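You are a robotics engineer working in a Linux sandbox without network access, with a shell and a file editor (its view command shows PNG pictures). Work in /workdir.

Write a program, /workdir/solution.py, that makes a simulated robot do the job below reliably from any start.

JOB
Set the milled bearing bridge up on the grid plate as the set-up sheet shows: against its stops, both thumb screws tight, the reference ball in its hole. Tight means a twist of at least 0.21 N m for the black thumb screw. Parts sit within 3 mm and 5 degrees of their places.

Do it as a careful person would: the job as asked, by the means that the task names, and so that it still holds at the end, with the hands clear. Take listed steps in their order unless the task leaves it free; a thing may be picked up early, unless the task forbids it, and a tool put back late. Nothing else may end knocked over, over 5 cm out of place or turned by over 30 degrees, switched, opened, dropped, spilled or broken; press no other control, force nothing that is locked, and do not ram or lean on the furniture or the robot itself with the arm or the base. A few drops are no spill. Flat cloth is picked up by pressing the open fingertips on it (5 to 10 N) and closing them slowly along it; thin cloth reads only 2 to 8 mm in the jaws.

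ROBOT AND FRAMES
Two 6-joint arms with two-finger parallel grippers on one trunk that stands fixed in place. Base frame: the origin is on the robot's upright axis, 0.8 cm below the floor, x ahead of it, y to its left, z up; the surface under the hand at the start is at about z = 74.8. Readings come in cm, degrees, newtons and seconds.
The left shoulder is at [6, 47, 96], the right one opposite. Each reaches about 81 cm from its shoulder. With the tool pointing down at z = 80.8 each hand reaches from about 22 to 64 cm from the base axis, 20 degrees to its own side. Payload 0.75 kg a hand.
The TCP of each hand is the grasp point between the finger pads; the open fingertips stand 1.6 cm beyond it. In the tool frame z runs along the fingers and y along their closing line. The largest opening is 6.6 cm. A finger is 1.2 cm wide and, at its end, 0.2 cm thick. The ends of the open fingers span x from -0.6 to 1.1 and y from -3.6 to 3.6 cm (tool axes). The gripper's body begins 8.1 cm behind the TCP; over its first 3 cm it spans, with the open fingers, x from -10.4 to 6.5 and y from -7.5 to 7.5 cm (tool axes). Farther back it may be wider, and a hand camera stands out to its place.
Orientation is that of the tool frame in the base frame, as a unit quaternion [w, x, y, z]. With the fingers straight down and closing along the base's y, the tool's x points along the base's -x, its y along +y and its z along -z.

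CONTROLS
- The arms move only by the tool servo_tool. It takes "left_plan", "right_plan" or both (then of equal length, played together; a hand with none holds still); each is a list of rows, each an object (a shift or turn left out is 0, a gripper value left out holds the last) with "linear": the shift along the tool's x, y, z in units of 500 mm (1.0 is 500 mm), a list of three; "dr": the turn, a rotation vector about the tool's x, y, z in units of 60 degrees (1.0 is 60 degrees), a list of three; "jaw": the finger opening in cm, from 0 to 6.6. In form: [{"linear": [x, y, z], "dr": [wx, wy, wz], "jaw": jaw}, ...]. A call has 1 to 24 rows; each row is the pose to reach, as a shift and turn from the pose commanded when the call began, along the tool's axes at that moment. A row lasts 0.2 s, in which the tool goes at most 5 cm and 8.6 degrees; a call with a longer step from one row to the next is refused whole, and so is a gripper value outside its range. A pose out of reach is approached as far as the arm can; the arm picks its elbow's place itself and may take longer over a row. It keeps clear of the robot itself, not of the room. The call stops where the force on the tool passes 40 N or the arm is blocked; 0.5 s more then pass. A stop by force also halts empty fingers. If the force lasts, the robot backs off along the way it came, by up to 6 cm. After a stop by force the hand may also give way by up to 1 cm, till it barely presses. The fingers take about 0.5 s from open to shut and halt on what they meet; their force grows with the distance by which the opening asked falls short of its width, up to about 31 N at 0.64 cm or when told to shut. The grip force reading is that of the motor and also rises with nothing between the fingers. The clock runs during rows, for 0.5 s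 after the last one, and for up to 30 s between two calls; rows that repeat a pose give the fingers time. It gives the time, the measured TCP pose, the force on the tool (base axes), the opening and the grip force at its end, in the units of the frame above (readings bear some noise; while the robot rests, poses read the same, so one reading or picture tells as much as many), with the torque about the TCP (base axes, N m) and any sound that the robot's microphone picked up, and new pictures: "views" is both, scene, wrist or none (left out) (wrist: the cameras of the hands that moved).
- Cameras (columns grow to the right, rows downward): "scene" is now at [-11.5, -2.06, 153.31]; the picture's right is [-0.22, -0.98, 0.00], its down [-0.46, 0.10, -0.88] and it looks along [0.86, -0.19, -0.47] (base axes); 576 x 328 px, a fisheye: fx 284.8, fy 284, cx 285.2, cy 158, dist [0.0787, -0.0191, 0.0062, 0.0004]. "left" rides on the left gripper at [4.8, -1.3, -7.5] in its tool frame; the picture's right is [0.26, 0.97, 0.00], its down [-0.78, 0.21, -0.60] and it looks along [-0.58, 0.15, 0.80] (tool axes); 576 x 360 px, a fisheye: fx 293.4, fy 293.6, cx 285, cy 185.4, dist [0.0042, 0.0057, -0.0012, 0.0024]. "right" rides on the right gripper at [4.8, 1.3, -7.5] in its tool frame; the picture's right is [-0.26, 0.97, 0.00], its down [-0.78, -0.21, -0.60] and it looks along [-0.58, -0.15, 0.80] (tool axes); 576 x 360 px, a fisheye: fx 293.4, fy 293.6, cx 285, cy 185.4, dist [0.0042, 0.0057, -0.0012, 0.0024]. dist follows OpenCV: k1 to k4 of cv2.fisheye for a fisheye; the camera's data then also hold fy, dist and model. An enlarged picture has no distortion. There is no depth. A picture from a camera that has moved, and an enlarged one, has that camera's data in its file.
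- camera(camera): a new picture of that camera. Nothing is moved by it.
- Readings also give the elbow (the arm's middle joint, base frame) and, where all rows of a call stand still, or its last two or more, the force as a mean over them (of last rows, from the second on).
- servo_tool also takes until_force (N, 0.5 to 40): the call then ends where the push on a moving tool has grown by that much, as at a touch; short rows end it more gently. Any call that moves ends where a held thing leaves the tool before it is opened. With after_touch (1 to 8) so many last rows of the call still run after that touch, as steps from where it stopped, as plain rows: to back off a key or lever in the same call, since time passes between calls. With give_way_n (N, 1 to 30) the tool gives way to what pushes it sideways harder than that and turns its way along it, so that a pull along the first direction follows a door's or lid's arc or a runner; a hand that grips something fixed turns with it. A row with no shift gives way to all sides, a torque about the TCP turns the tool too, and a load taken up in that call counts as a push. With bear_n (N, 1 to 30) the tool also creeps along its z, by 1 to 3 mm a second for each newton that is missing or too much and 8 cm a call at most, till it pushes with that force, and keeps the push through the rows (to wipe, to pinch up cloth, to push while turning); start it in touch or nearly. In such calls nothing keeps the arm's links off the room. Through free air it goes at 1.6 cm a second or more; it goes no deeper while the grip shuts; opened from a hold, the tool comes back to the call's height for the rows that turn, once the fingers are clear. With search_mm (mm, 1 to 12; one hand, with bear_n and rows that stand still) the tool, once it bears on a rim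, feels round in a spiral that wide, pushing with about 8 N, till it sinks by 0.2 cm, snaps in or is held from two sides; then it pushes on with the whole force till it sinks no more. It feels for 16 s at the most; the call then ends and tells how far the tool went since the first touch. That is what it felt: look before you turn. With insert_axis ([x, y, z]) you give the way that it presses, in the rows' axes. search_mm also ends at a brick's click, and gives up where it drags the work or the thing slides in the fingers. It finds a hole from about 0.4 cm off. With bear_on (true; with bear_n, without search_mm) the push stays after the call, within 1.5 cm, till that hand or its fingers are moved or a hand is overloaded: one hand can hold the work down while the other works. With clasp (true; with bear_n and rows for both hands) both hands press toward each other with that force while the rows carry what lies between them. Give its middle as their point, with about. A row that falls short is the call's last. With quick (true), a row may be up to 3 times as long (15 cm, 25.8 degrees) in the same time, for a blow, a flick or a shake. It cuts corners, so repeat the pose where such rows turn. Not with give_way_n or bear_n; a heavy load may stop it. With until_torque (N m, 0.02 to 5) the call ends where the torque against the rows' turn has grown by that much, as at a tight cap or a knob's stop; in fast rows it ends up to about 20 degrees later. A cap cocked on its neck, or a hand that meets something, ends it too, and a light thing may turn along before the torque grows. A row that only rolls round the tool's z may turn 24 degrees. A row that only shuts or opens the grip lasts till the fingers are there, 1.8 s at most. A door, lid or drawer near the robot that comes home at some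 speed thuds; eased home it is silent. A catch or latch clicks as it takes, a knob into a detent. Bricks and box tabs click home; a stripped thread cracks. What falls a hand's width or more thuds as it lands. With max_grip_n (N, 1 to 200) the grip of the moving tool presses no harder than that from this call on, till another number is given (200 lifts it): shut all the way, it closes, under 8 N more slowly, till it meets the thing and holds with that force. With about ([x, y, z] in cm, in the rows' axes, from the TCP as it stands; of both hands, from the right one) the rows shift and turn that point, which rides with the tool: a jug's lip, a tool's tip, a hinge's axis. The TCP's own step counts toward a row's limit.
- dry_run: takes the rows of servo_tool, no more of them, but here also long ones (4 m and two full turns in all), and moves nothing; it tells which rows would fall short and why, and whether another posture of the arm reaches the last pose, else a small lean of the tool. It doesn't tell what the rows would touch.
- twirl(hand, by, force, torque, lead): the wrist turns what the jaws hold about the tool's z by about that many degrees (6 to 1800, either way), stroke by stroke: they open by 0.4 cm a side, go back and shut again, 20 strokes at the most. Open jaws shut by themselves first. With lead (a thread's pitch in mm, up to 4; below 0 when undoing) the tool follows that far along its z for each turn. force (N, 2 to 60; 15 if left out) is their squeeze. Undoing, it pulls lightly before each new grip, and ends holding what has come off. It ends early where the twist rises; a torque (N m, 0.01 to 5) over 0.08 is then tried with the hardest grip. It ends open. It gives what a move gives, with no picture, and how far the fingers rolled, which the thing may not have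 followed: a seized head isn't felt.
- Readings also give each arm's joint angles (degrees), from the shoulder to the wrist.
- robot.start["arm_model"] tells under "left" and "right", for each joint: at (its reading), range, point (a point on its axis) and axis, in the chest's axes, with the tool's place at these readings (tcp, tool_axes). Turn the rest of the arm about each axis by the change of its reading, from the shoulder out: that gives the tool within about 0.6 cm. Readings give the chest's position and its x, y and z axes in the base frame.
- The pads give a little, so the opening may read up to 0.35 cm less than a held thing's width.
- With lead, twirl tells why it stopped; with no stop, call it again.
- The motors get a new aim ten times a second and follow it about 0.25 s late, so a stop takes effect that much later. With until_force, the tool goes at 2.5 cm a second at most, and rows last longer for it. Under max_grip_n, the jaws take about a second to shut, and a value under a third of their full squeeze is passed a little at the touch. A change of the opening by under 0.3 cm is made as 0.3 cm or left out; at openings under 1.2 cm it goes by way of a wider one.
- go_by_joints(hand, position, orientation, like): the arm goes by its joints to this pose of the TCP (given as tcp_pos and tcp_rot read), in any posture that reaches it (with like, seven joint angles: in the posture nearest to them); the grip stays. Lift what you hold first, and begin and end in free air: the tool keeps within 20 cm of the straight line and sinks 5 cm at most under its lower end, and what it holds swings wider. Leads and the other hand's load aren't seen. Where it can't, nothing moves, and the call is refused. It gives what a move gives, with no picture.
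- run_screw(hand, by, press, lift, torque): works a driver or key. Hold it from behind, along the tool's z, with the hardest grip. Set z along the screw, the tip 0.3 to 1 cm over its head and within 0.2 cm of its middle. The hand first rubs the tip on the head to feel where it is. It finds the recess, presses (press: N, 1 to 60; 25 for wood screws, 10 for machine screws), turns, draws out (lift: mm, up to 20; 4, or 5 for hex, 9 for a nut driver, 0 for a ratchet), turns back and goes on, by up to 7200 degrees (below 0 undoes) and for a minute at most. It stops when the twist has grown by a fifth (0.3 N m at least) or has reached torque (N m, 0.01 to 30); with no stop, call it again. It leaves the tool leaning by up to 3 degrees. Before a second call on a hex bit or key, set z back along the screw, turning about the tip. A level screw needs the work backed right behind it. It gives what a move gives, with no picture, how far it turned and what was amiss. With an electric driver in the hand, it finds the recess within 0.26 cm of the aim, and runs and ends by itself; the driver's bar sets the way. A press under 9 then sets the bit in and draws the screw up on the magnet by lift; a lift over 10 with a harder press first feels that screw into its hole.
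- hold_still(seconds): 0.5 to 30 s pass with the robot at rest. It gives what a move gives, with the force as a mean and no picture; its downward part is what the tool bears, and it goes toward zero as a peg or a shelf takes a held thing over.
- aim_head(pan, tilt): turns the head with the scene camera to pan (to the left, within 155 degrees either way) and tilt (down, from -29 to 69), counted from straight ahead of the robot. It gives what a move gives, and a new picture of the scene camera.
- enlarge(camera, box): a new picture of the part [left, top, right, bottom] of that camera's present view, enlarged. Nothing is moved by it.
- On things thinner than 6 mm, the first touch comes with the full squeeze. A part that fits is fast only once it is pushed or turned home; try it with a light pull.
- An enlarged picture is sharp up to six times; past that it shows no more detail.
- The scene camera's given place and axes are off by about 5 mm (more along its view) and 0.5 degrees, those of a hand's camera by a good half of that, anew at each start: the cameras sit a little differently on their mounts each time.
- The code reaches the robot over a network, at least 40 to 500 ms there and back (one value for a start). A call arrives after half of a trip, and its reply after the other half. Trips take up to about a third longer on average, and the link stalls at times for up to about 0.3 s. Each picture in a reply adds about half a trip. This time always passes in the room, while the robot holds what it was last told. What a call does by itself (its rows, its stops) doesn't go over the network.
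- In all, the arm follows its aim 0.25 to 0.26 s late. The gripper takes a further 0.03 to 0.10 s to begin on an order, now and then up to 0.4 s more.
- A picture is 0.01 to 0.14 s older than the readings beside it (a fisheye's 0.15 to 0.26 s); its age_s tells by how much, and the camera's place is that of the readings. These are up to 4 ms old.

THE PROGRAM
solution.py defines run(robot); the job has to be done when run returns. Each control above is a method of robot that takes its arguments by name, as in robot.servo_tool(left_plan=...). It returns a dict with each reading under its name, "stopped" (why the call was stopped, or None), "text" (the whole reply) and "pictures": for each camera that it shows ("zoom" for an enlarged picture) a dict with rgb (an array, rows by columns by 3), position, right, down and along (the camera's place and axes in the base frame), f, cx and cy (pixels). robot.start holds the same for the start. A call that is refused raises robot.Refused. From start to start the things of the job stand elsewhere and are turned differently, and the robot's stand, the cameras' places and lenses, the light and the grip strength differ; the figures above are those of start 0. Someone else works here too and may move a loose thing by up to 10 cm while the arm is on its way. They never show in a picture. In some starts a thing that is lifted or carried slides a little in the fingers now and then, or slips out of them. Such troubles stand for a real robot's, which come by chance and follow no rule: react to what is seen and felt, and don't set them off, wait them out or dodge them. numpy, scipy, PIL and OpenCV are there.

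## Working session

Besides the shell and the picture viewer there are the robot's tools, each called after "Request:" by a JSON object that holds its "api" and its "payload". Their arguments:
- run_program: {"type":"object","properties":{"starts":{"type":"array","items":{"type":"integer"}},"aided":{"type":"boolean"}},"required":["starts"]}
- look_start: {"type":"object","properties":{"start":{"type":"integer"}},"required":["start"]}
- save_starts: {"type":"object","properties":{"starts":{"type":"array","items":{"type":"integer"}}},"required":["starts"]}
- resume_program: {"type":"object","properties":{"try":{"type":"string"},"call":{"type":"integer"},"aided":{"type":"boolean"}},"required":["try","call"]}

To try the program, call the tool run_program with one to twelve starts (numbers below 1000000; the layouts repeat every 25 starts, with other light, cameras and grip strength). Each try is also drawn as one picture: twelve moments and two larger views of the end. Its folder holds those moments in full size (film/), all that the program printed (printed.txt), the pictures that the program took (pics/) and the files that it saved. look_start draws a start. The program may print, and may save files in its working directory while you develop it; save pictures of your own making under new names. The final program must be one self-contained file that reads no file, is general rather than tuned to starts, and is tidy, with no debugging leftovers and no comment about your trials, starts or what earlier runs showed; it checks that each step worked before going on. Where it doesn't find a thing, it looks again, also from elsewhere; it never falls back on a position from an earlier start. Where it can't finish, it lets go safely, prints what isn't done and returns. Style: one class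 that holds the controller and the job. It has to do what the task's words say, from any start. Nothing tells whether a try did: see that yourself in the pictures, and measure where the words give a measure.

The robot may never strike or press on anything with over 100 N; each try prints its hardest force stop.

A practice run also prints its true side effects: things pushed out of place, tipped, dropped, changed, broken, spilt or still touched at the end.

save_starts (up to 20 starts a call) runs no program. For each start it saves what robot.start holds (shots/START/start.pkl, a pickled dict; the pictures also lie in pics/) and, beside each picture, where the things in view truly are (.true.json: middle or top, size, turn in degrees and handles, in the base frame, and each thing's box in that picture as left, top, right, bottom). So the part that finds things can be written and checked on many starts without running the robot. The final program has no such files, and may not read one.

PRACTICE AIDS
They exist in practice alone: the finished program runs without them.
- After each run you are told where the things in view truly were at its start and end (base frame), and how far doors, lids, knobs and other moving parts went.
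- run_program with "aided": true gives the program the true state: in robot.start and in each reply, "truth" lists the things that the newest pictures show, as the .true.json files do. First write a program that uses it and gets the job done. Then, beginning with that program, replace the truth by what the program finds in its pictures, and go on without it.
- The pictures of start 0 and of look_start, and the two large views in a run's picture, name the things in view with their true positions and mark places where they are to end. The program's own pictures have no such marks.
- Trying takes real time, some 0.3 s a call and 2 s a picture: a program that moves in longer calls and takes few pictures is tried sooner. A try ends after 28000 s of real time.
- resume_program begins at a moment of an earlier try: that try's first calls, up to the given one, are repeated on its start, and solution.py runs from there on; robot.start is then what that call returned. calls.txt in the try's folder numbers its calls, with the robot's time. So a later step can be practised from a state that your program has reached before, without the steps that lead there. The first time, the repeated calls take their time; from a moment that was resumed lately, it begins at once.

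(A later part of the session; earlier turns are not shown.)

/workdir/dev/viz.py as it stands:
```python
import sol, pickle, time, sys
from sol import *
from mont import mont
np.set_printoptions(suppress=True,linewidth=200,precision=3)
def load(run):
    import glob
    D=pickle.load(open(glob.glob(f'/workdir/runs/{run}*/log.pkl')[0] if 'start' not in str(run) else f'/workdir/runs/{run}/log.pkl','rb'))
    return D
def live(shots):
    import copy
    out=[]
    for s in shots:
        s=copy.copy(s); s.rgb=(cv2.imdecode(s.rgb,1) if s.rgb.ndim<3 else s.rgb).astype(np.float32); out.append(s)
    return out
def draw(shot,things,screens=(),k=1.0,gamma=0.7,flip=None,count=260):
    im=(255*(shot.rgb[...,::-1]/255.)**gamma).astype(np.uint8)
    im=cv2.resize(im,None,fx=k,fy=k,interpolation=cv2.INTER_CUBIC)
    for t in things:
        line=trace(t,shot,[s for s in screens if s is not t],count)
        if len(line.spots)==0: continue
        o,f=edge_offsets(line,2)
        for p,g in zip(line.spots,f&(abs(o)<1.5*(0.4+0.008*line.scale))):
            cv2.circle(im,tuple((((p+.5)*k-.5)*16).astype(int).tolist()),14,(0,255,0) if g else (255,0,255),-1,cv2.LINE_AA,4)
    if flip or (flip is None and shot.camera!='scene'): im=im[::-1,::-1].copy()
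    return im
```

```bash
cd /workdir && cat dev/src/60_see*
```

```text
    # ------------------------------------------------------------ looking

    def snap(self, arm):
        shot = picture(self.call("camera", camera=arm.name)["pictures"][arm.name])
        shot.camera, shot.pose, shot.screens = arm.name, self.tool(arm) @ arm.mount, [self.fingers(arm)]
        return shot

    def view(self, arm):
        """The hand camera's present view, without a new picture."""
        return Record(**dict(vars(arm.lens), camera=arm.name, given=arm.told @ arm.told_mount,
                             pose=self.tool(arm) @ arm.mount, screens=[self.fingers(arm)]))

    def fingers(self, arm):
        return body(shape(*finger(1, arm.gap), *finger(-1, arm.gap)), self.tool(arm))

    def zoom(self, view, points, border=8):
        """An enlarged picture of the part of this view that shows the points."""
        spots = pixels(view, points)
        size = np.array(view.rgb.shape[1::-1])
        side = int(np.clip(np.ptp(spots, axis=0).max() + 2 * border, 96, size[1]))
        corner = np.clip((spots.min(0) + spots.max(0) - side) / 2, 0, size - side).astype(int)
        reply = self.call("enlarge", camera=view.camera, box=[*corner.tolist(), *(corner + side).tolist()])
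        shot = picture(reply["pictures"]["zoom"])
        shot.camera, shot.screens = view.camera, view.screens
        shot.pose = view.pose @ frame(R=view.given[:3, :3].T @ shot.given[:3, :3])
        return shot

    def turn_head(self, pan, tilt):
        shot = picture(self.call("aim_head", pan=float(pan), tilt=float(tilt))["pictures"]["scene"])
        shot.camera, shot.pose = "scene", shot.given
        return shot

    def find_plate(self):
        """Finds the grid plate with the head's camera."""
        for pan, tilt in product((0, -50, 50), (52, 45)):
            view = self.turn_head(pan, tilt)
            for plate in plate_guesses(view, 75.5)[:2]:
                view.pose = inverse(plate) @ view.given
                shot = self.zoom(view, GRID)
                match = search_grid(shot, shot.pose, np.zeros(3), [1.2, 1.8, 0.5], [0.3, 0.3, 3])
                if match and match.used.sum() >= 36:
                    view.pose = match.pose @ inverse(shot.pose) @ view.pose
                    plate = view.given @ inverse(view.pose)
                    self.scene, self.base = view, inverse(frame(plate[:3, 3], rot("z", bearing(plate[:3, 0]))))
                    self.fences.append(body(shape(box((-40, 19), (-63, 63), (78.5, 85))), self.base))     # the robot's deck
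                    return
        raise RuntimeError("the grid plate was not found")

    def vantage(self, arm, point, swerve, tilt, roll, distance):
        """A pose of the tool from which the hand's camera sees the point, or None."""
        R = pointing(bearing(point - arm.root[:3, 3]) + swerve, tilt) @ rot("z", roll)
        T = frame(point - at(frame(R=R) @ arm.mount, [0, -0.12 * distance, distance]), R)
        T[2, 3] = max(T[2, 3], 11)
        for _ in range(12):
            if comfort(self.joints(arm, T)) > 0 and clearance(self.fences, T, hand_balls(OPEN)) > 1:
                return T
            T[:2, 3] += 1.5 * unit(arm.root[:2, 3] - T[:2, 3])
        return None

    def calibrate(self, arm):
        """Fits the arm's stand, its joints' errors and its camera's seat to all its views of the grid."""
        q = np.array([view.q for view in arm.views])
        seen = inverse(np.array([view.pose for view in arm.views]))
        floor = np.diag([0.015] * 3 + [0.05] * 3) ** 2
        weights = inverse(np.linalg.cholesky(np.array([view.spread + floor for view in arm.views])))
        doubt = np.r_[0.8, 0.8, 0.8, 0.1, 0.1, 0.6, 1, 1, 1, 3, 3, 3, 0, 0.05, 0.05, 0.2, 0.2, 0, [0.3] * 6]

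        def misfit(x):
            stand, arm.offset, arm.flex, seat = (x * doubt).reshape(4, 6)
            arm.root, arm.mount = nudge(stand) @ self.base @ frame(arm.shoulder), arm.told_mount @ nudge(seat)
            return np.r_[(weights @ six(seen @ self.tool(arm, q) @ arm.mount)[..., None]).ravel(), x]

        misfit(least_squares(misfit, np.zeros(24)).x)

    def learn_arm(self, arm):
        """Looks at the empty plate from several sides to learn where this hand truly goes."""
        arm.root = self.base @ frame(arm.shoulder)
        if length(arm.root[:2, 3]) > 92:
            return
        for way in ((0, 10, 0, 24), (35, 12, 0, 25), (-35, 12, 0, 25), (0, 22, 0, 36),
                    (0, 15, 45, 24), (0, 15, -45, 24), (0, 30, 0, 15)):
            T = self.vantage(arm, np.zeros(3), *way)
            if T is None:
                continue
            self.travel(arm, T, OPEN)
            shot = self.snap(arm)
            doubt = 0.4 if arm.views else 1
            match = search_grid(shot, shot.pose, self.tool(arm)[:3, 3], [0.6 * doubt] * 3, [2.5 * doubt] * 3)
            if match and match.used.sum() >= 18:
                match.q = arm.q
                arm.views.append(match)
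                self.calibrate(arm)

    def hands(self):
        return [arm for arm in self.arms if len(arm.views) >= 4]

    def check_grid(self, arm):
        """Corrects the hand's place by the holes that it sees from where it is, and gives that picture."""
        shot = self.snap(arm)
        match = match_grid(shot, *dark_spots(shot), shot.pose, (8, 4, 2))
        if match and match.used.sum() >= 6 and match.error < 0.6:
            doubt = np.diag([0.1] * 3 + [0.2] * 3) ** 2
            pose = shot.pose @ nudge(doubt @ inverse(doubt + 2 * match.spread) @ six(inverse(shot.pose) @ match.pose))
            arm.fix, shot.pose = pose @ inverse(shot.pose) @ arm.fix, pose
        return shot

    def look_at(self, arm, part, pose, doubt, pivot):
        """The pose, near the expected one, in which the hand's camera shows the part; None if it does not."""
        shot = self.zoom(self.view(arm), at(pose, part.shape.skin), 8 + 40 * doubt[0])
        best = None
        for width in (1, 2.5, 1.5):
            fit = fit_body(body(part.shape, best.pose if width == 1.5 else pose), [shot], width * np.array(doubt),
                           self.bodies(part), pivot)
            if best is None or fit.merit > best.merit + 0.02:
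                best = fit
            if best.merit > 0.68:
                break
        return best.pose if best.merit > 0.42 else None

    def spot(self, arm, part, doubt):
        """Measures where a part rests."""
        part.last = part.pose
        part.pose = self.look_at(arm, part, part.pose, [doubt, doubt, 0.15, 1.5, 1.5, 3], level_pivot(part))
        if part.pose is None:
            raise RuntimeError(f"the {part.kind} is not where it was expected")

    def spot_in_hand(self, arm, part):
        """Measures how a part sits in the fingers."""
        pose = self.look_at(arm, part, self.tool(arm) @ part.in_hand, [0.18, 0.08, 0.18, 1.5, 5, 1.5],
                            inverse(part.in_hand) @ frame(TIPS / 2))
        if pose is None:
            raise RuntimeError(f"the {part.kind} is not seen in the fingers")
        part.in_hand = inverse(self.tool(arm)) @ pose

    def survey(self, near):
        """Pictures of the bench, nearest to that place first: from the head's camera, then from the hands'."""
        def places(us, vs):
            return sorted((np.array([u, v, 0.0]) for u in us for v in vs), key=lambda place: length(place - near))

        for arm in self.arms:
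            self.park(arm)
        for place in places((-27, 0, 27), (-8,)) + places((-36, -12, 12, 36), (-20,)):
            yield self.zoom(self.scene, [place])
        for place in places((-30, -10, 10, 30), (-18, 0)):
            ways = product(sorted(self.hands(), key=lambda arm: length(arm.root[:3, 3] - place)), (-10, -30, -50))
            for arm, tilt in ways:
                T = self.vantage(arm, place, 0, tilt, 0, 24)
                if T is not None:
                    self.travel(arm, T, OPEN)
                    yield self.snap(arm)
                    break

    def pick_out(self, shot, parts):
        """Gives these parts of one kind the poses in which the picture shows such parts, as far as it does."""
        kind, form, fresh = parts[0].kind, parts[0].shape, parts[0].last is None
        heights = {(STORED[kind], STORED[kind])} | (set() if fresh else {(parts[0].goal[2, 3], 0)})
        stances = [(frame([0, 0, height], rot("z", yaw)), ground)
                   for height, ground in heights for yaw in range(0, 1 if kind in ROUND else 360, 10)]
        if not fresh:
            stances += [(pose, ground) for ground in (BENCH, 0) for pose in rests(kind, ground, 10)]

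        def wanted(places, ground):
            beside = distance_to([self.fixed[0], *self.fixed[2:]], places * [1, 1, 0] - [0, 0, 1.5])
            return (places[:, 1] < 8.5) & (fresh | (beside > -1 if ground == BENCH else beside < 1))

        def apart(A, B):
            return length(at(A, form.skin) - at(B, form.skin)).max()

        known = [part for part in self.parts if part.pose is not None]
        tried, fits = [], []
        for merit, pose, ground in sightings(form, stances, shot, wanted):
            if merit < 0.5 or len(tried) > len(parts) + 3:
                break
            if all(apart(pose, other) > 2.5 for other in tried) and distance_to(known, at(pose, form.middle)) > 0.8:
                tried.append(pose)
                thing, loose = body(form, pose), 0 if fresh else 1
                fits.append(fit_body(thing, [shot], [0.25, 0.25, 0.05 + 0.15 * loose, 2 * loose, 2 * loose, 5],
                                     [body(GROUND, frame([0, 0, ground])), *known], level_pivot(thing)))
        waiting = list(parts)
        for fit in sorted(fits, key=lambda fit: -fit.merit):
            if waiting and fit.merit > 0.57 and all(length(at(fit.pose, form.middle) - at(part.pose, form.middle)) > 2
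                                                    for part in self.parts if part.kind == kind and part.pose is not None):
                waiting.pop().pose = fit.pose
                if fresh and kind != "bridge":
                    self.fixed.append(holder(kind, fit.pose))

    def find(self, parts):
        """Looks for these parts till all are found or there is nowhere left to look from."""
        for shot in self.survey(np.zeros(3) if parts[0].last is None else parts[0].last[:3, 3]):
            for kind in SHAPES:
                missing = [part for part in parts if part.kind == kind and part.pose is None]
                if missing:
                    self.pick_out(shot, missing)
            if all(part.pose is not None for part in parts):
                return
```

```bash
cd /workdir && cat dev/src/70_job*
```

```text
    # ------------------------------------------------------------ planning

    def rate(self, arm, part, tools, balls):
        """What each pose of the tool costs: more near a joint's limit or an obstacle, and infinity beyond."""
        ease = np.minimum(comfort(self.joints(arm, tools)), comfort(self.joints(arm, raised(tools, 5))))
        room = np.zeros(ease.shape)
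        balls = np.broadcast_to(balls, ease.shape + balls.shape[-2:])
        room[ease > 0] = clearance(self.bodies(part) + self.fences, tools[ease > 0], balls[ease > 0])
        return np.where(room > 0.05, np.maximum(1 - ease / 14, 0) + np.maximum(1.6 - 4 * room, 0), np.inf)

    def bench_places(self, part):
        spots = [spot for spot in np.array(list(product((-20, 0, 20), (-16,), (0,))))
                 if all(length((other.pose[:3, 3] - spot)[:2]) > 12 for other in self.parts
                        if other.pose is not None and other is not part)]
        return [frame(spot) @ pose for spot in spots for pose in rests(part.kind, BENCH, 30)]

    def spare_holes(self, part):
        """Where a part can be plugged in for a while: in the plate's first row, or in an emptied hole of its rack."""
        if part.kind not in PLUGGED:
            return []
        poses = np.array([frame(hole + [0, 0, PLUGGED[part.kind]], rot("z", yaw)) for name, hole in HOLES.items()
                          if name[1] == "1" for yaw in range(0, 1 if part.kind in ROUND else 360, 15)]
                         + [other.home for other in self.parts if other.home is not None
                            and other.kind in RACKED and part.kind in RACKED])
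        others = self.bodies(part)[len(self.fixed):]
        return list(poses[distance_to(others, at(poses, part.shape.skin)).min(1) > 0.4])

    def route(self, part):
        """The first leg of the easiest way to the part's goal, with the whole way's cost (infinite if there is none).

        Where no hand can take it there at once, it is set down on the way and taken again. A clamp may
        be left swung aside over the bridge, as its screw then pulls it into line.
        """
        def rated(pose, arms, grips):
            tools = alike(part.kind, pose)[:, None] @ np.array([grip.pose for grip in grips])
            balls = np.array([grip.balls for grip in grips])
            return np.concatenate([self.rate(arm, part, tools, balls).min(0) for arm in arms])

        swings = [0, -15, 15, -25, 25, -35, 35] if part.kind == "clamp" else [0]
        carriers = [arm for arm in self.arms if arm.load is part]
        ways = self.hands(), part.grips
        first = (carriers, [grip_at(inverse(part.in_hand), carriers[0].gap, 0)]) if carriers else ways
        effort = np.array([3 + grip.cost for _, grip in product(*ways)])
        start = 0 if carriers else rated(part.pose, *ways) + effort
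        stations, costs, legs = [], [], []
        for more, enough in ((lambda _: part.goal @ frame(R=rot("z", swings)), 8),
                             (self.spare_holes, 22), (self.bench_places, np.inf)):
            for pose in more(part):
                stations.append(pose)
                costs.append(rated(pose, *ways))
                legs.append(rated(pose, *first) if carriers else costs[-1])
            to_go = np.full(len(stations), np.inf)
            to_go[:len(swings)] = [5 + abs(swing) / 10 if swing else 0 for swing in swings]
            for _ in range(3):
                to_go = np.minimum(to_go, (costs + effort + (costs + to_go[:, None]).min(0)).min(1))
            total = start + np.array(legs) + to_go[:, None]
            if total.min() < enough:
                break
        station, way = np.unravel_index(total.argmin(), total.shape)
        arm, grip = list(product(*first))[way]
        return Record(cost=total.min(), arm=arm, grip=grip, place=stations[station])

    def stance(self, arm, part, pose, grip, balls):
        """Of the part's poses that are alike, the one that the hand holds most easily with this grip."""
        poses = alike(part.kind, pose)
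        tools = poses @ grip
        twist = np.abs(self.joints(arm, tools)[:, [3, 5]]).sum(1)
        return poses[np.argmin(np.minimum(self.rate(arm, part, tools, balls), 9) + twist / 300)]

    def stroke(self, part):
        """The arm and grip that turn a screw farthest at one go, and the headings that they pass, clockwise."""
        choices = []
        for arm, grip in product(self.hands(), [grip for grip in part.grips if grip.cost < 1]):
            headings = bearing(part.goal[:3, 3] - arm.root[:3, 3]) + np.arange(70, -71, -7)
            cost = self.rate(arm, part, part.goal @ frame(R=rot("z", headings)) @ grip.pose, grip.balls)
            choices += [(cost[first:first + count].max() + grip.cost + 25 / count, arm, grip, headings[first:first + count])
                        for count in range(3, 12) for first in range(len(headings) - count + 1)]
        cost, *choice = min(choices, key=lambda entry: entry[0] + abs(entry[3].mean() - bearing(-entry[1].root[:3, 3])) / 500)
        if cost == np.inf:
            raise RuntimeError("no hand can turn the screw")
        return choice

    # ------------------------------------------------------------ handling the parts

    def straddle(self, arm, part, grip):
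        """Brings the open fingers down round a part, after a close look at it."""
        T = part.pose @ grip.pose
        above = max(at(part.pose, part.shape.corners)[:, 2].max() - at(T, grip.balls[:, :3])[:, 2].min(), 0)
        self.travel(arm, raised(T, above + 1.5), grip.opening)
        self.spot(arm, part, 0.35)
        T = part.pose @ grip.pose
        self.settle(arm, raised(T, above + 0.35), TIPS, 0.06 if grip.opening == OPEN else 0.25)
        self.sink(arm, T[2, 3])
        if self.tool(arm)[2, 3] > T[2, 3] + np.clip(above / 2, 0.3, 0.5):
            raise RuntimeError(f"the fingers did not get down round the {part.kind}")

    def take(self, arm, part, grip):
        arm.fix = np.eye(4)
        part.pose = self.stance(arm, part, part.pose, grip.pose, grip.balls)
        self.straddle(arm, part, grip)
        self.jaws(arm, 0)
        if abs(arm.gap + 0.15 - grip.width) > 0.4:
            raise RuntimeError(f"the fingers closed to {arm.gap:.1f} cm on the {part.kind}")
        arm.load, part.in_hand, part.pose = part, inverse(self.tool(arm)) @ part.pose, None
        self.glide(arm, raised(self.tool(arm), 1.5 - part.shape.corners[:, 2].min()), pace=0.4)

    def release(self, arm, pose):
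        """Opens the fingers and lifts them clear of the part, which stays at that pose."""
        part, arm.load = arm.load, None
        part.pose = pose
        self.jaws(arm, min(arm.gap + 1.3, OPEN))
        self.glide(arm, raised(self.tool(arm), 3.0))

    def carry(self, arm, part, place, offset):
        """Carries the held part to that offset from the place and measures how it sits in the fingers.

        Gives the tool's pose for the part at the place.
        """
        place = self.stance(arm, part, place, inverse(part.in_hand), hand_balls(arm.gap + 1.3))
        T = frame(offset) @ place @ inverse(part.in_hand)
        behind = 4.5 * unit(T[:3, 2] * [1, 1, 0]) if part.kind == "screw" else np.zeros(3)
        self.travel(arm, frame(-behind) @ T)
        if arm.gap < 0.6:
            raise RuntimeError(f"the {part.kind} has left the fingers")
        self.check_grid(arm)
        self.spot_in_hand(arm, part)
        T = place @ inverse(part.in_hand)
        if comfort(self.joints(arm, T)) < -5.5 or clearance(self.bodies(part), T, hand_balls(arm.gap)) < -0.2:
            raise RuntimeError(f"the {part.kind} has slid too far in the fingers")
        return T

    def enter(self, arm, T, height, push):
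        """Lowers the held part to the tool's pose T, from just above that height, where it meets the rim."""
        part = arm.load
        tip = at(part.in_hand, [0, 0, part.shape.corners[:, 2].min()])
        self.settle(arm, raised(T, height + 0.35), tip, 0.1)
        self.sink(arm, T[2, 3] - 0.1, push)
        if self.tool(arm)[2, 3] > T[2, 3] + 0.55:
            raise RuntimeError(f"the {part.kind} did not go down into its place")

    def put(self, arm, part, place):
        """Brings the held part to the place, sets it in and looks whether it is there."""
        final = np.allclose(place, part.goal)
        if final and part.kind == "bridge":
            T = self.carry(arm, part, place, [0.4, -0.4, 3.4])
            self.enter(arm, frame([0.4, -0.4, 0.6]) @ T, 1.4, 0)
            self.lay_against_stops(arm, part)
        elif final and part.kind == "screw":
            place = raised(place, THREAD)
            self.lead_through(arm, self.carry(arm, part, place, [0, 0, 6.2]), self.clamp_of(part))
        else:
            depth = {"bridge": 0.3, "screw": 1.4}.get(part.kind, 1.1)
            self.enter(arm, self.carry(arm, part, place, [0, 0, depth + 1.4]), depth, 3)
        self.release(arm, place)
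        self.spot(arm, part, 0.12)

    def lay_against_stops(self, arm, part):
        """Lays the held bridge on its supports so that it just leans on the pins, which a firm push would tilt."""
        T = frame([-0.04, 0.06, 0]) @ part.goal @ inverse(part.in_hand)
        for attempt in range(8):
            self.settle(arm, raised(T, 0.3), part.in_hand[:3, 3], 0.08, 0.5)
            self.sink(arm, T[2, 3], 2)
            if np.abs(stop_gaps(part.goal, self.tool(arm) @ part.in_hand) + 0.05).max() < 0.07 + 0.01 * attempt:
                return

    def clamp_of(self, screw):
        return min((part for part in self.parts if part.kind == "clamp"),
                   key=lambda part: length(part.goal[:3, 3] - screw.goal[:3, 3]))

    def lead_through(self, arm, T, clamp):
        """Leads the held screw through its clamp, and on to the tool's pose T at the start of the thread."""
        self.spot(arm, clamp, 0.12)
        aside = at(clamp.pose, [3, 0, 4.2]) - at(clamp.goal, [3, 0, 4.2])
        self.enter(arm, frame(aside + [0, 0, 3.0]) @ T, 1.2, 0)
        self.glide(arm, raised(T, 2.2), raised(T, 1.5), pace=0.3)
        clamp.pose = clamp.goal
        self.sink(arm, T[2, 3] - 0.1, 2)
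        if self.tool(arm)[2, 3] > T[2, 3] + 0.55:
            raise RuntimeError("the screw did not go down to its thread")

    def tighten(self, part):
        """Runs a thumb screw down, stroke by stroke, till the twist ends the strokes."""
        arm, grip, headings = self.stroke(part)
        part.pose = frame(part.pose[:3, 3], rot("z", headings[0]))
        self.straddle(arm, part, grip)
        height, advance, stops = part.pose[2, 3], PITCH * np.ptp(headings) / 360, 0

        def arc(heading, jaw, push=0):
            swing = wrap(heading - bearing((self.tool(arm) @ inverse(grip.pose))[:3, 0]))
            turns = rot("z", np.linspace(heading - swing, heading, int(abs(swing) / 7.2) + 2)[1:])
            path = self.joints(arm, frame([*part.goal[:2, 3], height], turns) @ grip.pose)
            return [(aim, jaw) for aim in aims_along(arm.q, path)[1:] + yielding(path, [0, 0, -push])]

        for count in range(int(1.4 * THREAD / advance)):
            self.play(arm, [(arm.aim, 0)])
            if self.play(arm, arc(headings[-1], 0, 2 * (count < 3)), until_torque=TWIST + 0.1 * stops):
                stops += 1
                self.jaws(arm, grip.opening)
                self.jump(arm, arm.aim)
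            if stops == 6:
                break
            height = max(height - advance, part.goal[2, 3])
            self.play(arm, [(arm.aim, grip.opening)] + arc(headings[0], grip.opening))
        arm.load = part
        self.release(arm, frame([*part.goal[:2, 3], height]))
        self.spot(arm, part, 0.12)

    def recover(self):
        """Brings the hands clear after a setback. What is still held stays in the fingers."""
        for arm in self.arms:
            if arm.load and arm.gap < 0.6:
                arm.load.last, arm.load = self.tool(arm), None
            if not arm.parked:
                if not arm.load:
                    self.jaws(arm, min(arm.gap + 1.3, OPEN))
                self.rise(arm)
                self.jump(arm, arm.aim)

    # ------------------------------------------------------------ the job

    def in_place(self, part):
        off = inverse(part.goal) @ part.pose
        if part.kind == "bridge":
            return np.abs(stop_gaps(part.goal, part.pose) + 0.05).max() < 0.17 and abs(off[2, 3]) < 0.25 and lean(off) < 2.5
        rise = THREAD + 0.3 if part.kind == "screw" else 0.3
        return (length(off[:2, 3]) < 0.4 and -0.4 < off[2, 3] < rise and lean(off) < 5
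                and (part.kind in ROUND or abs(bearing(off[:3, 0])) < 42))

    def place(self, part):
        for _ in range(12):
            leg = None
            try:
                held = any(arm.load for arm in self.arms)
                if not held:
                    if part.pose is None:
                        self.find([part])
                    if part.pose is None:
                        raise RuntimeError(f"the {part.kind} was not found")
                    if self.in_place(part):
                        if part.kind == "screw":
                            self.tighten(part)
                        return
                leg = self.route(part)
                if leg.cost == np.inf:
                    break
                if not held:
                    self.take(leg.arm, part, leg.grip)
                self.put(leg.arm, part, leg.place)
            except RuntimeError as trouble:
                if leg:
                    leg.grip.cost += 0.7
                self.recover()
        raise RuntimeError(f"the {part.kind} could not be set in its place")

    def prepare(self):
        for arm in self.arms:
            self.park(arm)
        self.find_plate()
        for arm in self.arms:
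            self.learn_arm(arm)
        self.find(self.parts)
        for part in self.parts:
            part.home = part.pose

    def step(self, kind, goal):
        def cost(part):
            part.goal = goal
            total = np.inf if part.pose is None else self.route(part).cost
            part.goal = None
            return total

        spare = [part for part in self.parts if part.kind == kind and part.goal is None]
        part = min(spare, key=cost) if len(spare) > 1 else spare[0]
        part.goal = goal
        self.place(part)
```

```bash
cd /workdir && cat dev/harness.py dev/e6.py dev/build.sh dev/tr.py dev/show.py
```

```text
# ================= development harness
import pickle, time, traceback, copy, builtins
np.set_printoptions(suppress=True, linewidth=220, precision=2)
LINES=[]
def say(*a): LINES.append(' '.join(str(x) for x in a))
class Logged:
    def __init__(s, robot, n0=0): s.robot=robot; s.start=robot.start; s.Refused=robot.Refused; s.log=[]; s.n=n0; s.last=dict(robot.start); s.wait={}
    def __getattr__(s, name):
        def f(**kw):
            t=time.time(); s.n+=1; r=getattr(s.robot,name)(**kw); s.last.update(r); w=s.wait.setdefault(name,[0,0]); w[0]+=1; w[1]=round(w[1]+time.time()-t,1)
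            s.log.append(dict(name=name,kw=kw,r={k:v for k,v in r.items() if k!='pictures'},n=s.n))
            extra=[l for l in r['text'].split('\n') if not l.startswith(('time_s','left_','right_','chest','head pan','left joints','right joints'))]
            if (extra and name=='servo_tool') or r['stopped']: say('   !!#%d'%s.n,name,r['stopped'],extra)
            return r
        return f
KEEP=[]
def keep(tag,job,**kw):
    def small(v):
        if isinstance(v,(list,tuple)): return [small(x) for x in v]
        if hasattr(v,'rgb'):
            v=copy.copy(v); v.rgb=cv2.imencode('.jpg',v.rgb.astype(np.uint8),[1,97])[1]; v.__dict__.pop('cache',None); return v
        if hasattr(v,'pose') and hasattr(v,'shape'): return body(v.shape,v.pose.copy())
        return copy.deepcopy(v)
    KEEP.append(dict(tag=tag,n=job.robot.n,**{k:small(v) for k,v in kw.items()}))
def checkpoint(job,name):
    d={k:v for k,v in job.__dict__.items() if k!='robot'}
    pickle.dump((job.robot.n,d),open('cp_%s.pkl'%name,'wb')); say('CHECKPOINT',name,'call',job.robot.n,'t',job.robot.last['time_s'])
def restore(robot,path):
    n,d=pickle.load(open(path,'rb')); job=object.__new__(Dev); job.__dict__.update(d); job.robot=Logged(robot,n); job.note(robot.start); JOB.append(job)
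    for p in job.parts: p.shape,p.grips=SHAPES[p.kind],grips_for(p.kind)
    return job
def dump(job):
    say(job.robot.wait,'cpu %.0f'%time.process_time())
    pickle.dump(dict(log=job.robot.log,keep=KEEP,state={k:v for k,v in job.__dict__.items() if k!='robot'}),open('log.pkl','wb')); open('trace.txt','w').write('\n'.join(LINES)+'\n')
JOB=[]; TAG=['']
_fit_body=fit_body
def fit_body(thing,shots,doubt,screens=(),pivot=None):
    f=_fit_body(thing,shots,doubt,screens,pivot)
    if TAG[0]:
        kind=[k for k in SHAPES if SHAPES[k] is thing.shape][0]; m=thing.shape.middle
        say('   fit[%d]'%len(KEEP),TAG[0],kind,'pose',f.pose[:3,3],'d',at(f.pose,m)-at(thing.pose,m),turn_vector(f.pose[:3,:3]@thing.pose[:3,:3].T).round(1),'merit %.2f'%f.merit)
        keep(TAG[0],JOB[0],shots=shots,kind=kind,prior=thing.pose,pose=f.pose,doubt=doubt,screens=list(screens),pivot=pivot,merit=f.merit)
    return f
class Dev(SetUp):
    def st(s,arm,*a): say('  #%d'%s.robot.n,*a,'gap',arm.gap,'F',(s.base[:3,:3]@arm.wrench[:3]).round(0))
    def spot(s,arm,part,*a): TAG[0]='spot'; super().spot(arm,part,*a)
    def spot_in_hand(s,arm,part): TAG[0]='hand'; super().spot_in_hand(arm,part)
    def pick_out(s,shot,parts):
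        TAG[0]='find' if parts[0].last is not None else ''; super().pick_out(shot,parts)
        got=[six(p.pose) for p in parts if p.pose is not None]
        if got: say('  #%d found'%s.robot.n,shot.camera,parts[0].kind,*got)
    def check_grid(s,arm):
        T=s.tool(arm); shot=super().check_grid(arm); m=match_grid(shot,*dark_spots(shot),shot.pose,(4,2))
        say('   grid',m and (int(m.used.sum()),round(float(m.error),2)),'shift',s.tool(arm)[:3,3]-T[:3,3]); return shot
    def settle(s,arm,T,point,*a):
        misses=[]; g=s.glide
        def glide(*b,**k): g(*b,**k); m=at(T,point)-at(s.tool(arm),point); y=unit(T[:2,1]); misses.append(np.array([y@m[:2],y[1]*m[0]-y[0]*m[1],m[2]]))
        s.glide=glide
        try: super().settle(arm,T,point,*a)
        finally: del s.glide; s.st(arm,'settle',*misses,'turn',turn_vector(T[:3,:3]@s.tool(arm)[:3,:3].T).round(1),'q',arm.q.round(0))
    def sink(s,arm,height,*a):
        T=s.tool(arm); super().sink(arm,height,*a); s.st(arm,'sink',s.tool(arm)[:3,3]-[*T[:2,3],height])
    def jaws(s,arm,jaw,**k):
        T=s.tool(arm); super().jaws(arm,jaw,**k); s.st(arm,'jaws',round(jaw,1),s.tool(arm)[:3,3]-T[:3,3])
    def take(s,a,part,g):
        say('#%d TAKE'%s.robot.n,part.kind,a.name,'tilt %.0f width %.1f cost %.1f'%(np.degrees(np.arccos(-g.pose[2,2])),g.width,g.cost),six(part.pose).round(1)); super().take(a,part,g)
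    def put(s,a,part,P): say('#%d PUT'%s.robot.n,part.kind,six(P).round(1)); super().put(a,part,P)
    def lay_against_stops(s,a,part): super().lay_against_stops(a,part); say('   gaps held',stop_gaps(part.goal,s.tool(a)@part.in_hand))
    def in_place(s,part):
        r=super().in_place(part)
        if part.kind=='bridge' and part.pose[2,3]>0: say('   gaps seen',stop_gaps(part.goal,part.pose),r)
        return r
    def stroke(s,part): a,g,h=super().stroke(part); say('#%d TURN'%s.robot.n,a.name,h[[0,-1]],'tilt %.0f'%np.degrees(np.arccos(-g.pose[2,2]))); return a,g,h
    def play(s,arm,rows,**k):
        T=s.tool(arm); r=super().play(arm,rows,**k)
        if 'until_torque' in k:
            tr=[t for t in s.robot.last.get('truth',[]) if 'screw' in t['name']]; tr=sorted(tr,key=lambda t:length(t['centre']-arm.told[:3,3]))[:1]
            say('    #%d stroke'%s.robot.n,round(k['until_torque'],2),r,'turned %.0f'%turn_vector(s.tool(arm)[:3,:3]@T[:3,:3].T)[2],arm.wrench[3:],s.robot.last[arm.name+'_finger_force'],[(t['yaw'],t['centre'][2]) for t in tr])
        return r
    def recover(s): say('#%d TROUBLE'%s.robot.n,traceback.format_exc().split('\n')[-2]); super().recover()
def steps(job,first,last=12):
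    try:
        if first<0: job.prepare(); say('plate',six(inverse(job.base)),[len(a.views) for a in job.arms]); checkpoint(job,'p')
        for k in range(max(first,0),last):
            job.step(SHEET[k][0],SHEET[k][2]); checkpoint(job,k)
    except Exception: print(traceback.format_exc()[-900:])
    dump(job)
def run(robot):
    job=Dev(Logged(robot)); JOB.append(job); steps(job,-1)
#!/bin/bash
# usage: build.sh [experiment file]
cd /workdir
cat dev/src/*.py > dev/sol.py
cp dev/sol.py solution.py
if [ -n "$1" ]; then cat dev/harness.py "$1" >> solution.py; fi
python3 -m py_compile solution.py
import sys
from viz import *
d=load(sys.argv[1]); words=sys.argv[2].split(','); a,b=(int(sys.argv[3]),int(sys.argv[4])) if len(sys.argv)>3 else (0,1e9)
last=None
for e in d['log']:
    T=e['r'].get('truth') or []
    s=' | '.join('%s %s y%d t%d'%(t['name'].split()[-1],t['centre'],t['yaw'],t['tilt']) for t in T if any(w in t['name'] for w in words))
    if s!=last and a<=e['n']<=b: print(e['n'],e['name'][:5],s)
    last=s
from viz import *
D=load(sys.argv[1]); K=[k for k in D['keep'] if 'pose' in k]
sel=eval(sys.argv[2]) if len(sys.argv)>2 else range(len(K))
which=int(sys.argv[3]) if len(sys.argv)>3 else -1
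sc=float(sys.argv[4]) if len(sys.argv)>4 else 0.66
ims=[]
for i in sel:
    k=K[i]; s=live(k['shots'])[which]; im=draw(s,[body(SHAPES[k["kind"]],k['pose'])],k.get('screens',()),k=sc,count=120)
    cv2.putText(im,f"{i} #{k['n']} {k['tag']}",(3,14),0,0.5,(0,0,255),1); ims.append(im)
mont(ims,min(len(ims),int(1920/ims[0].shape[1])),'/tmp/m.png')
```

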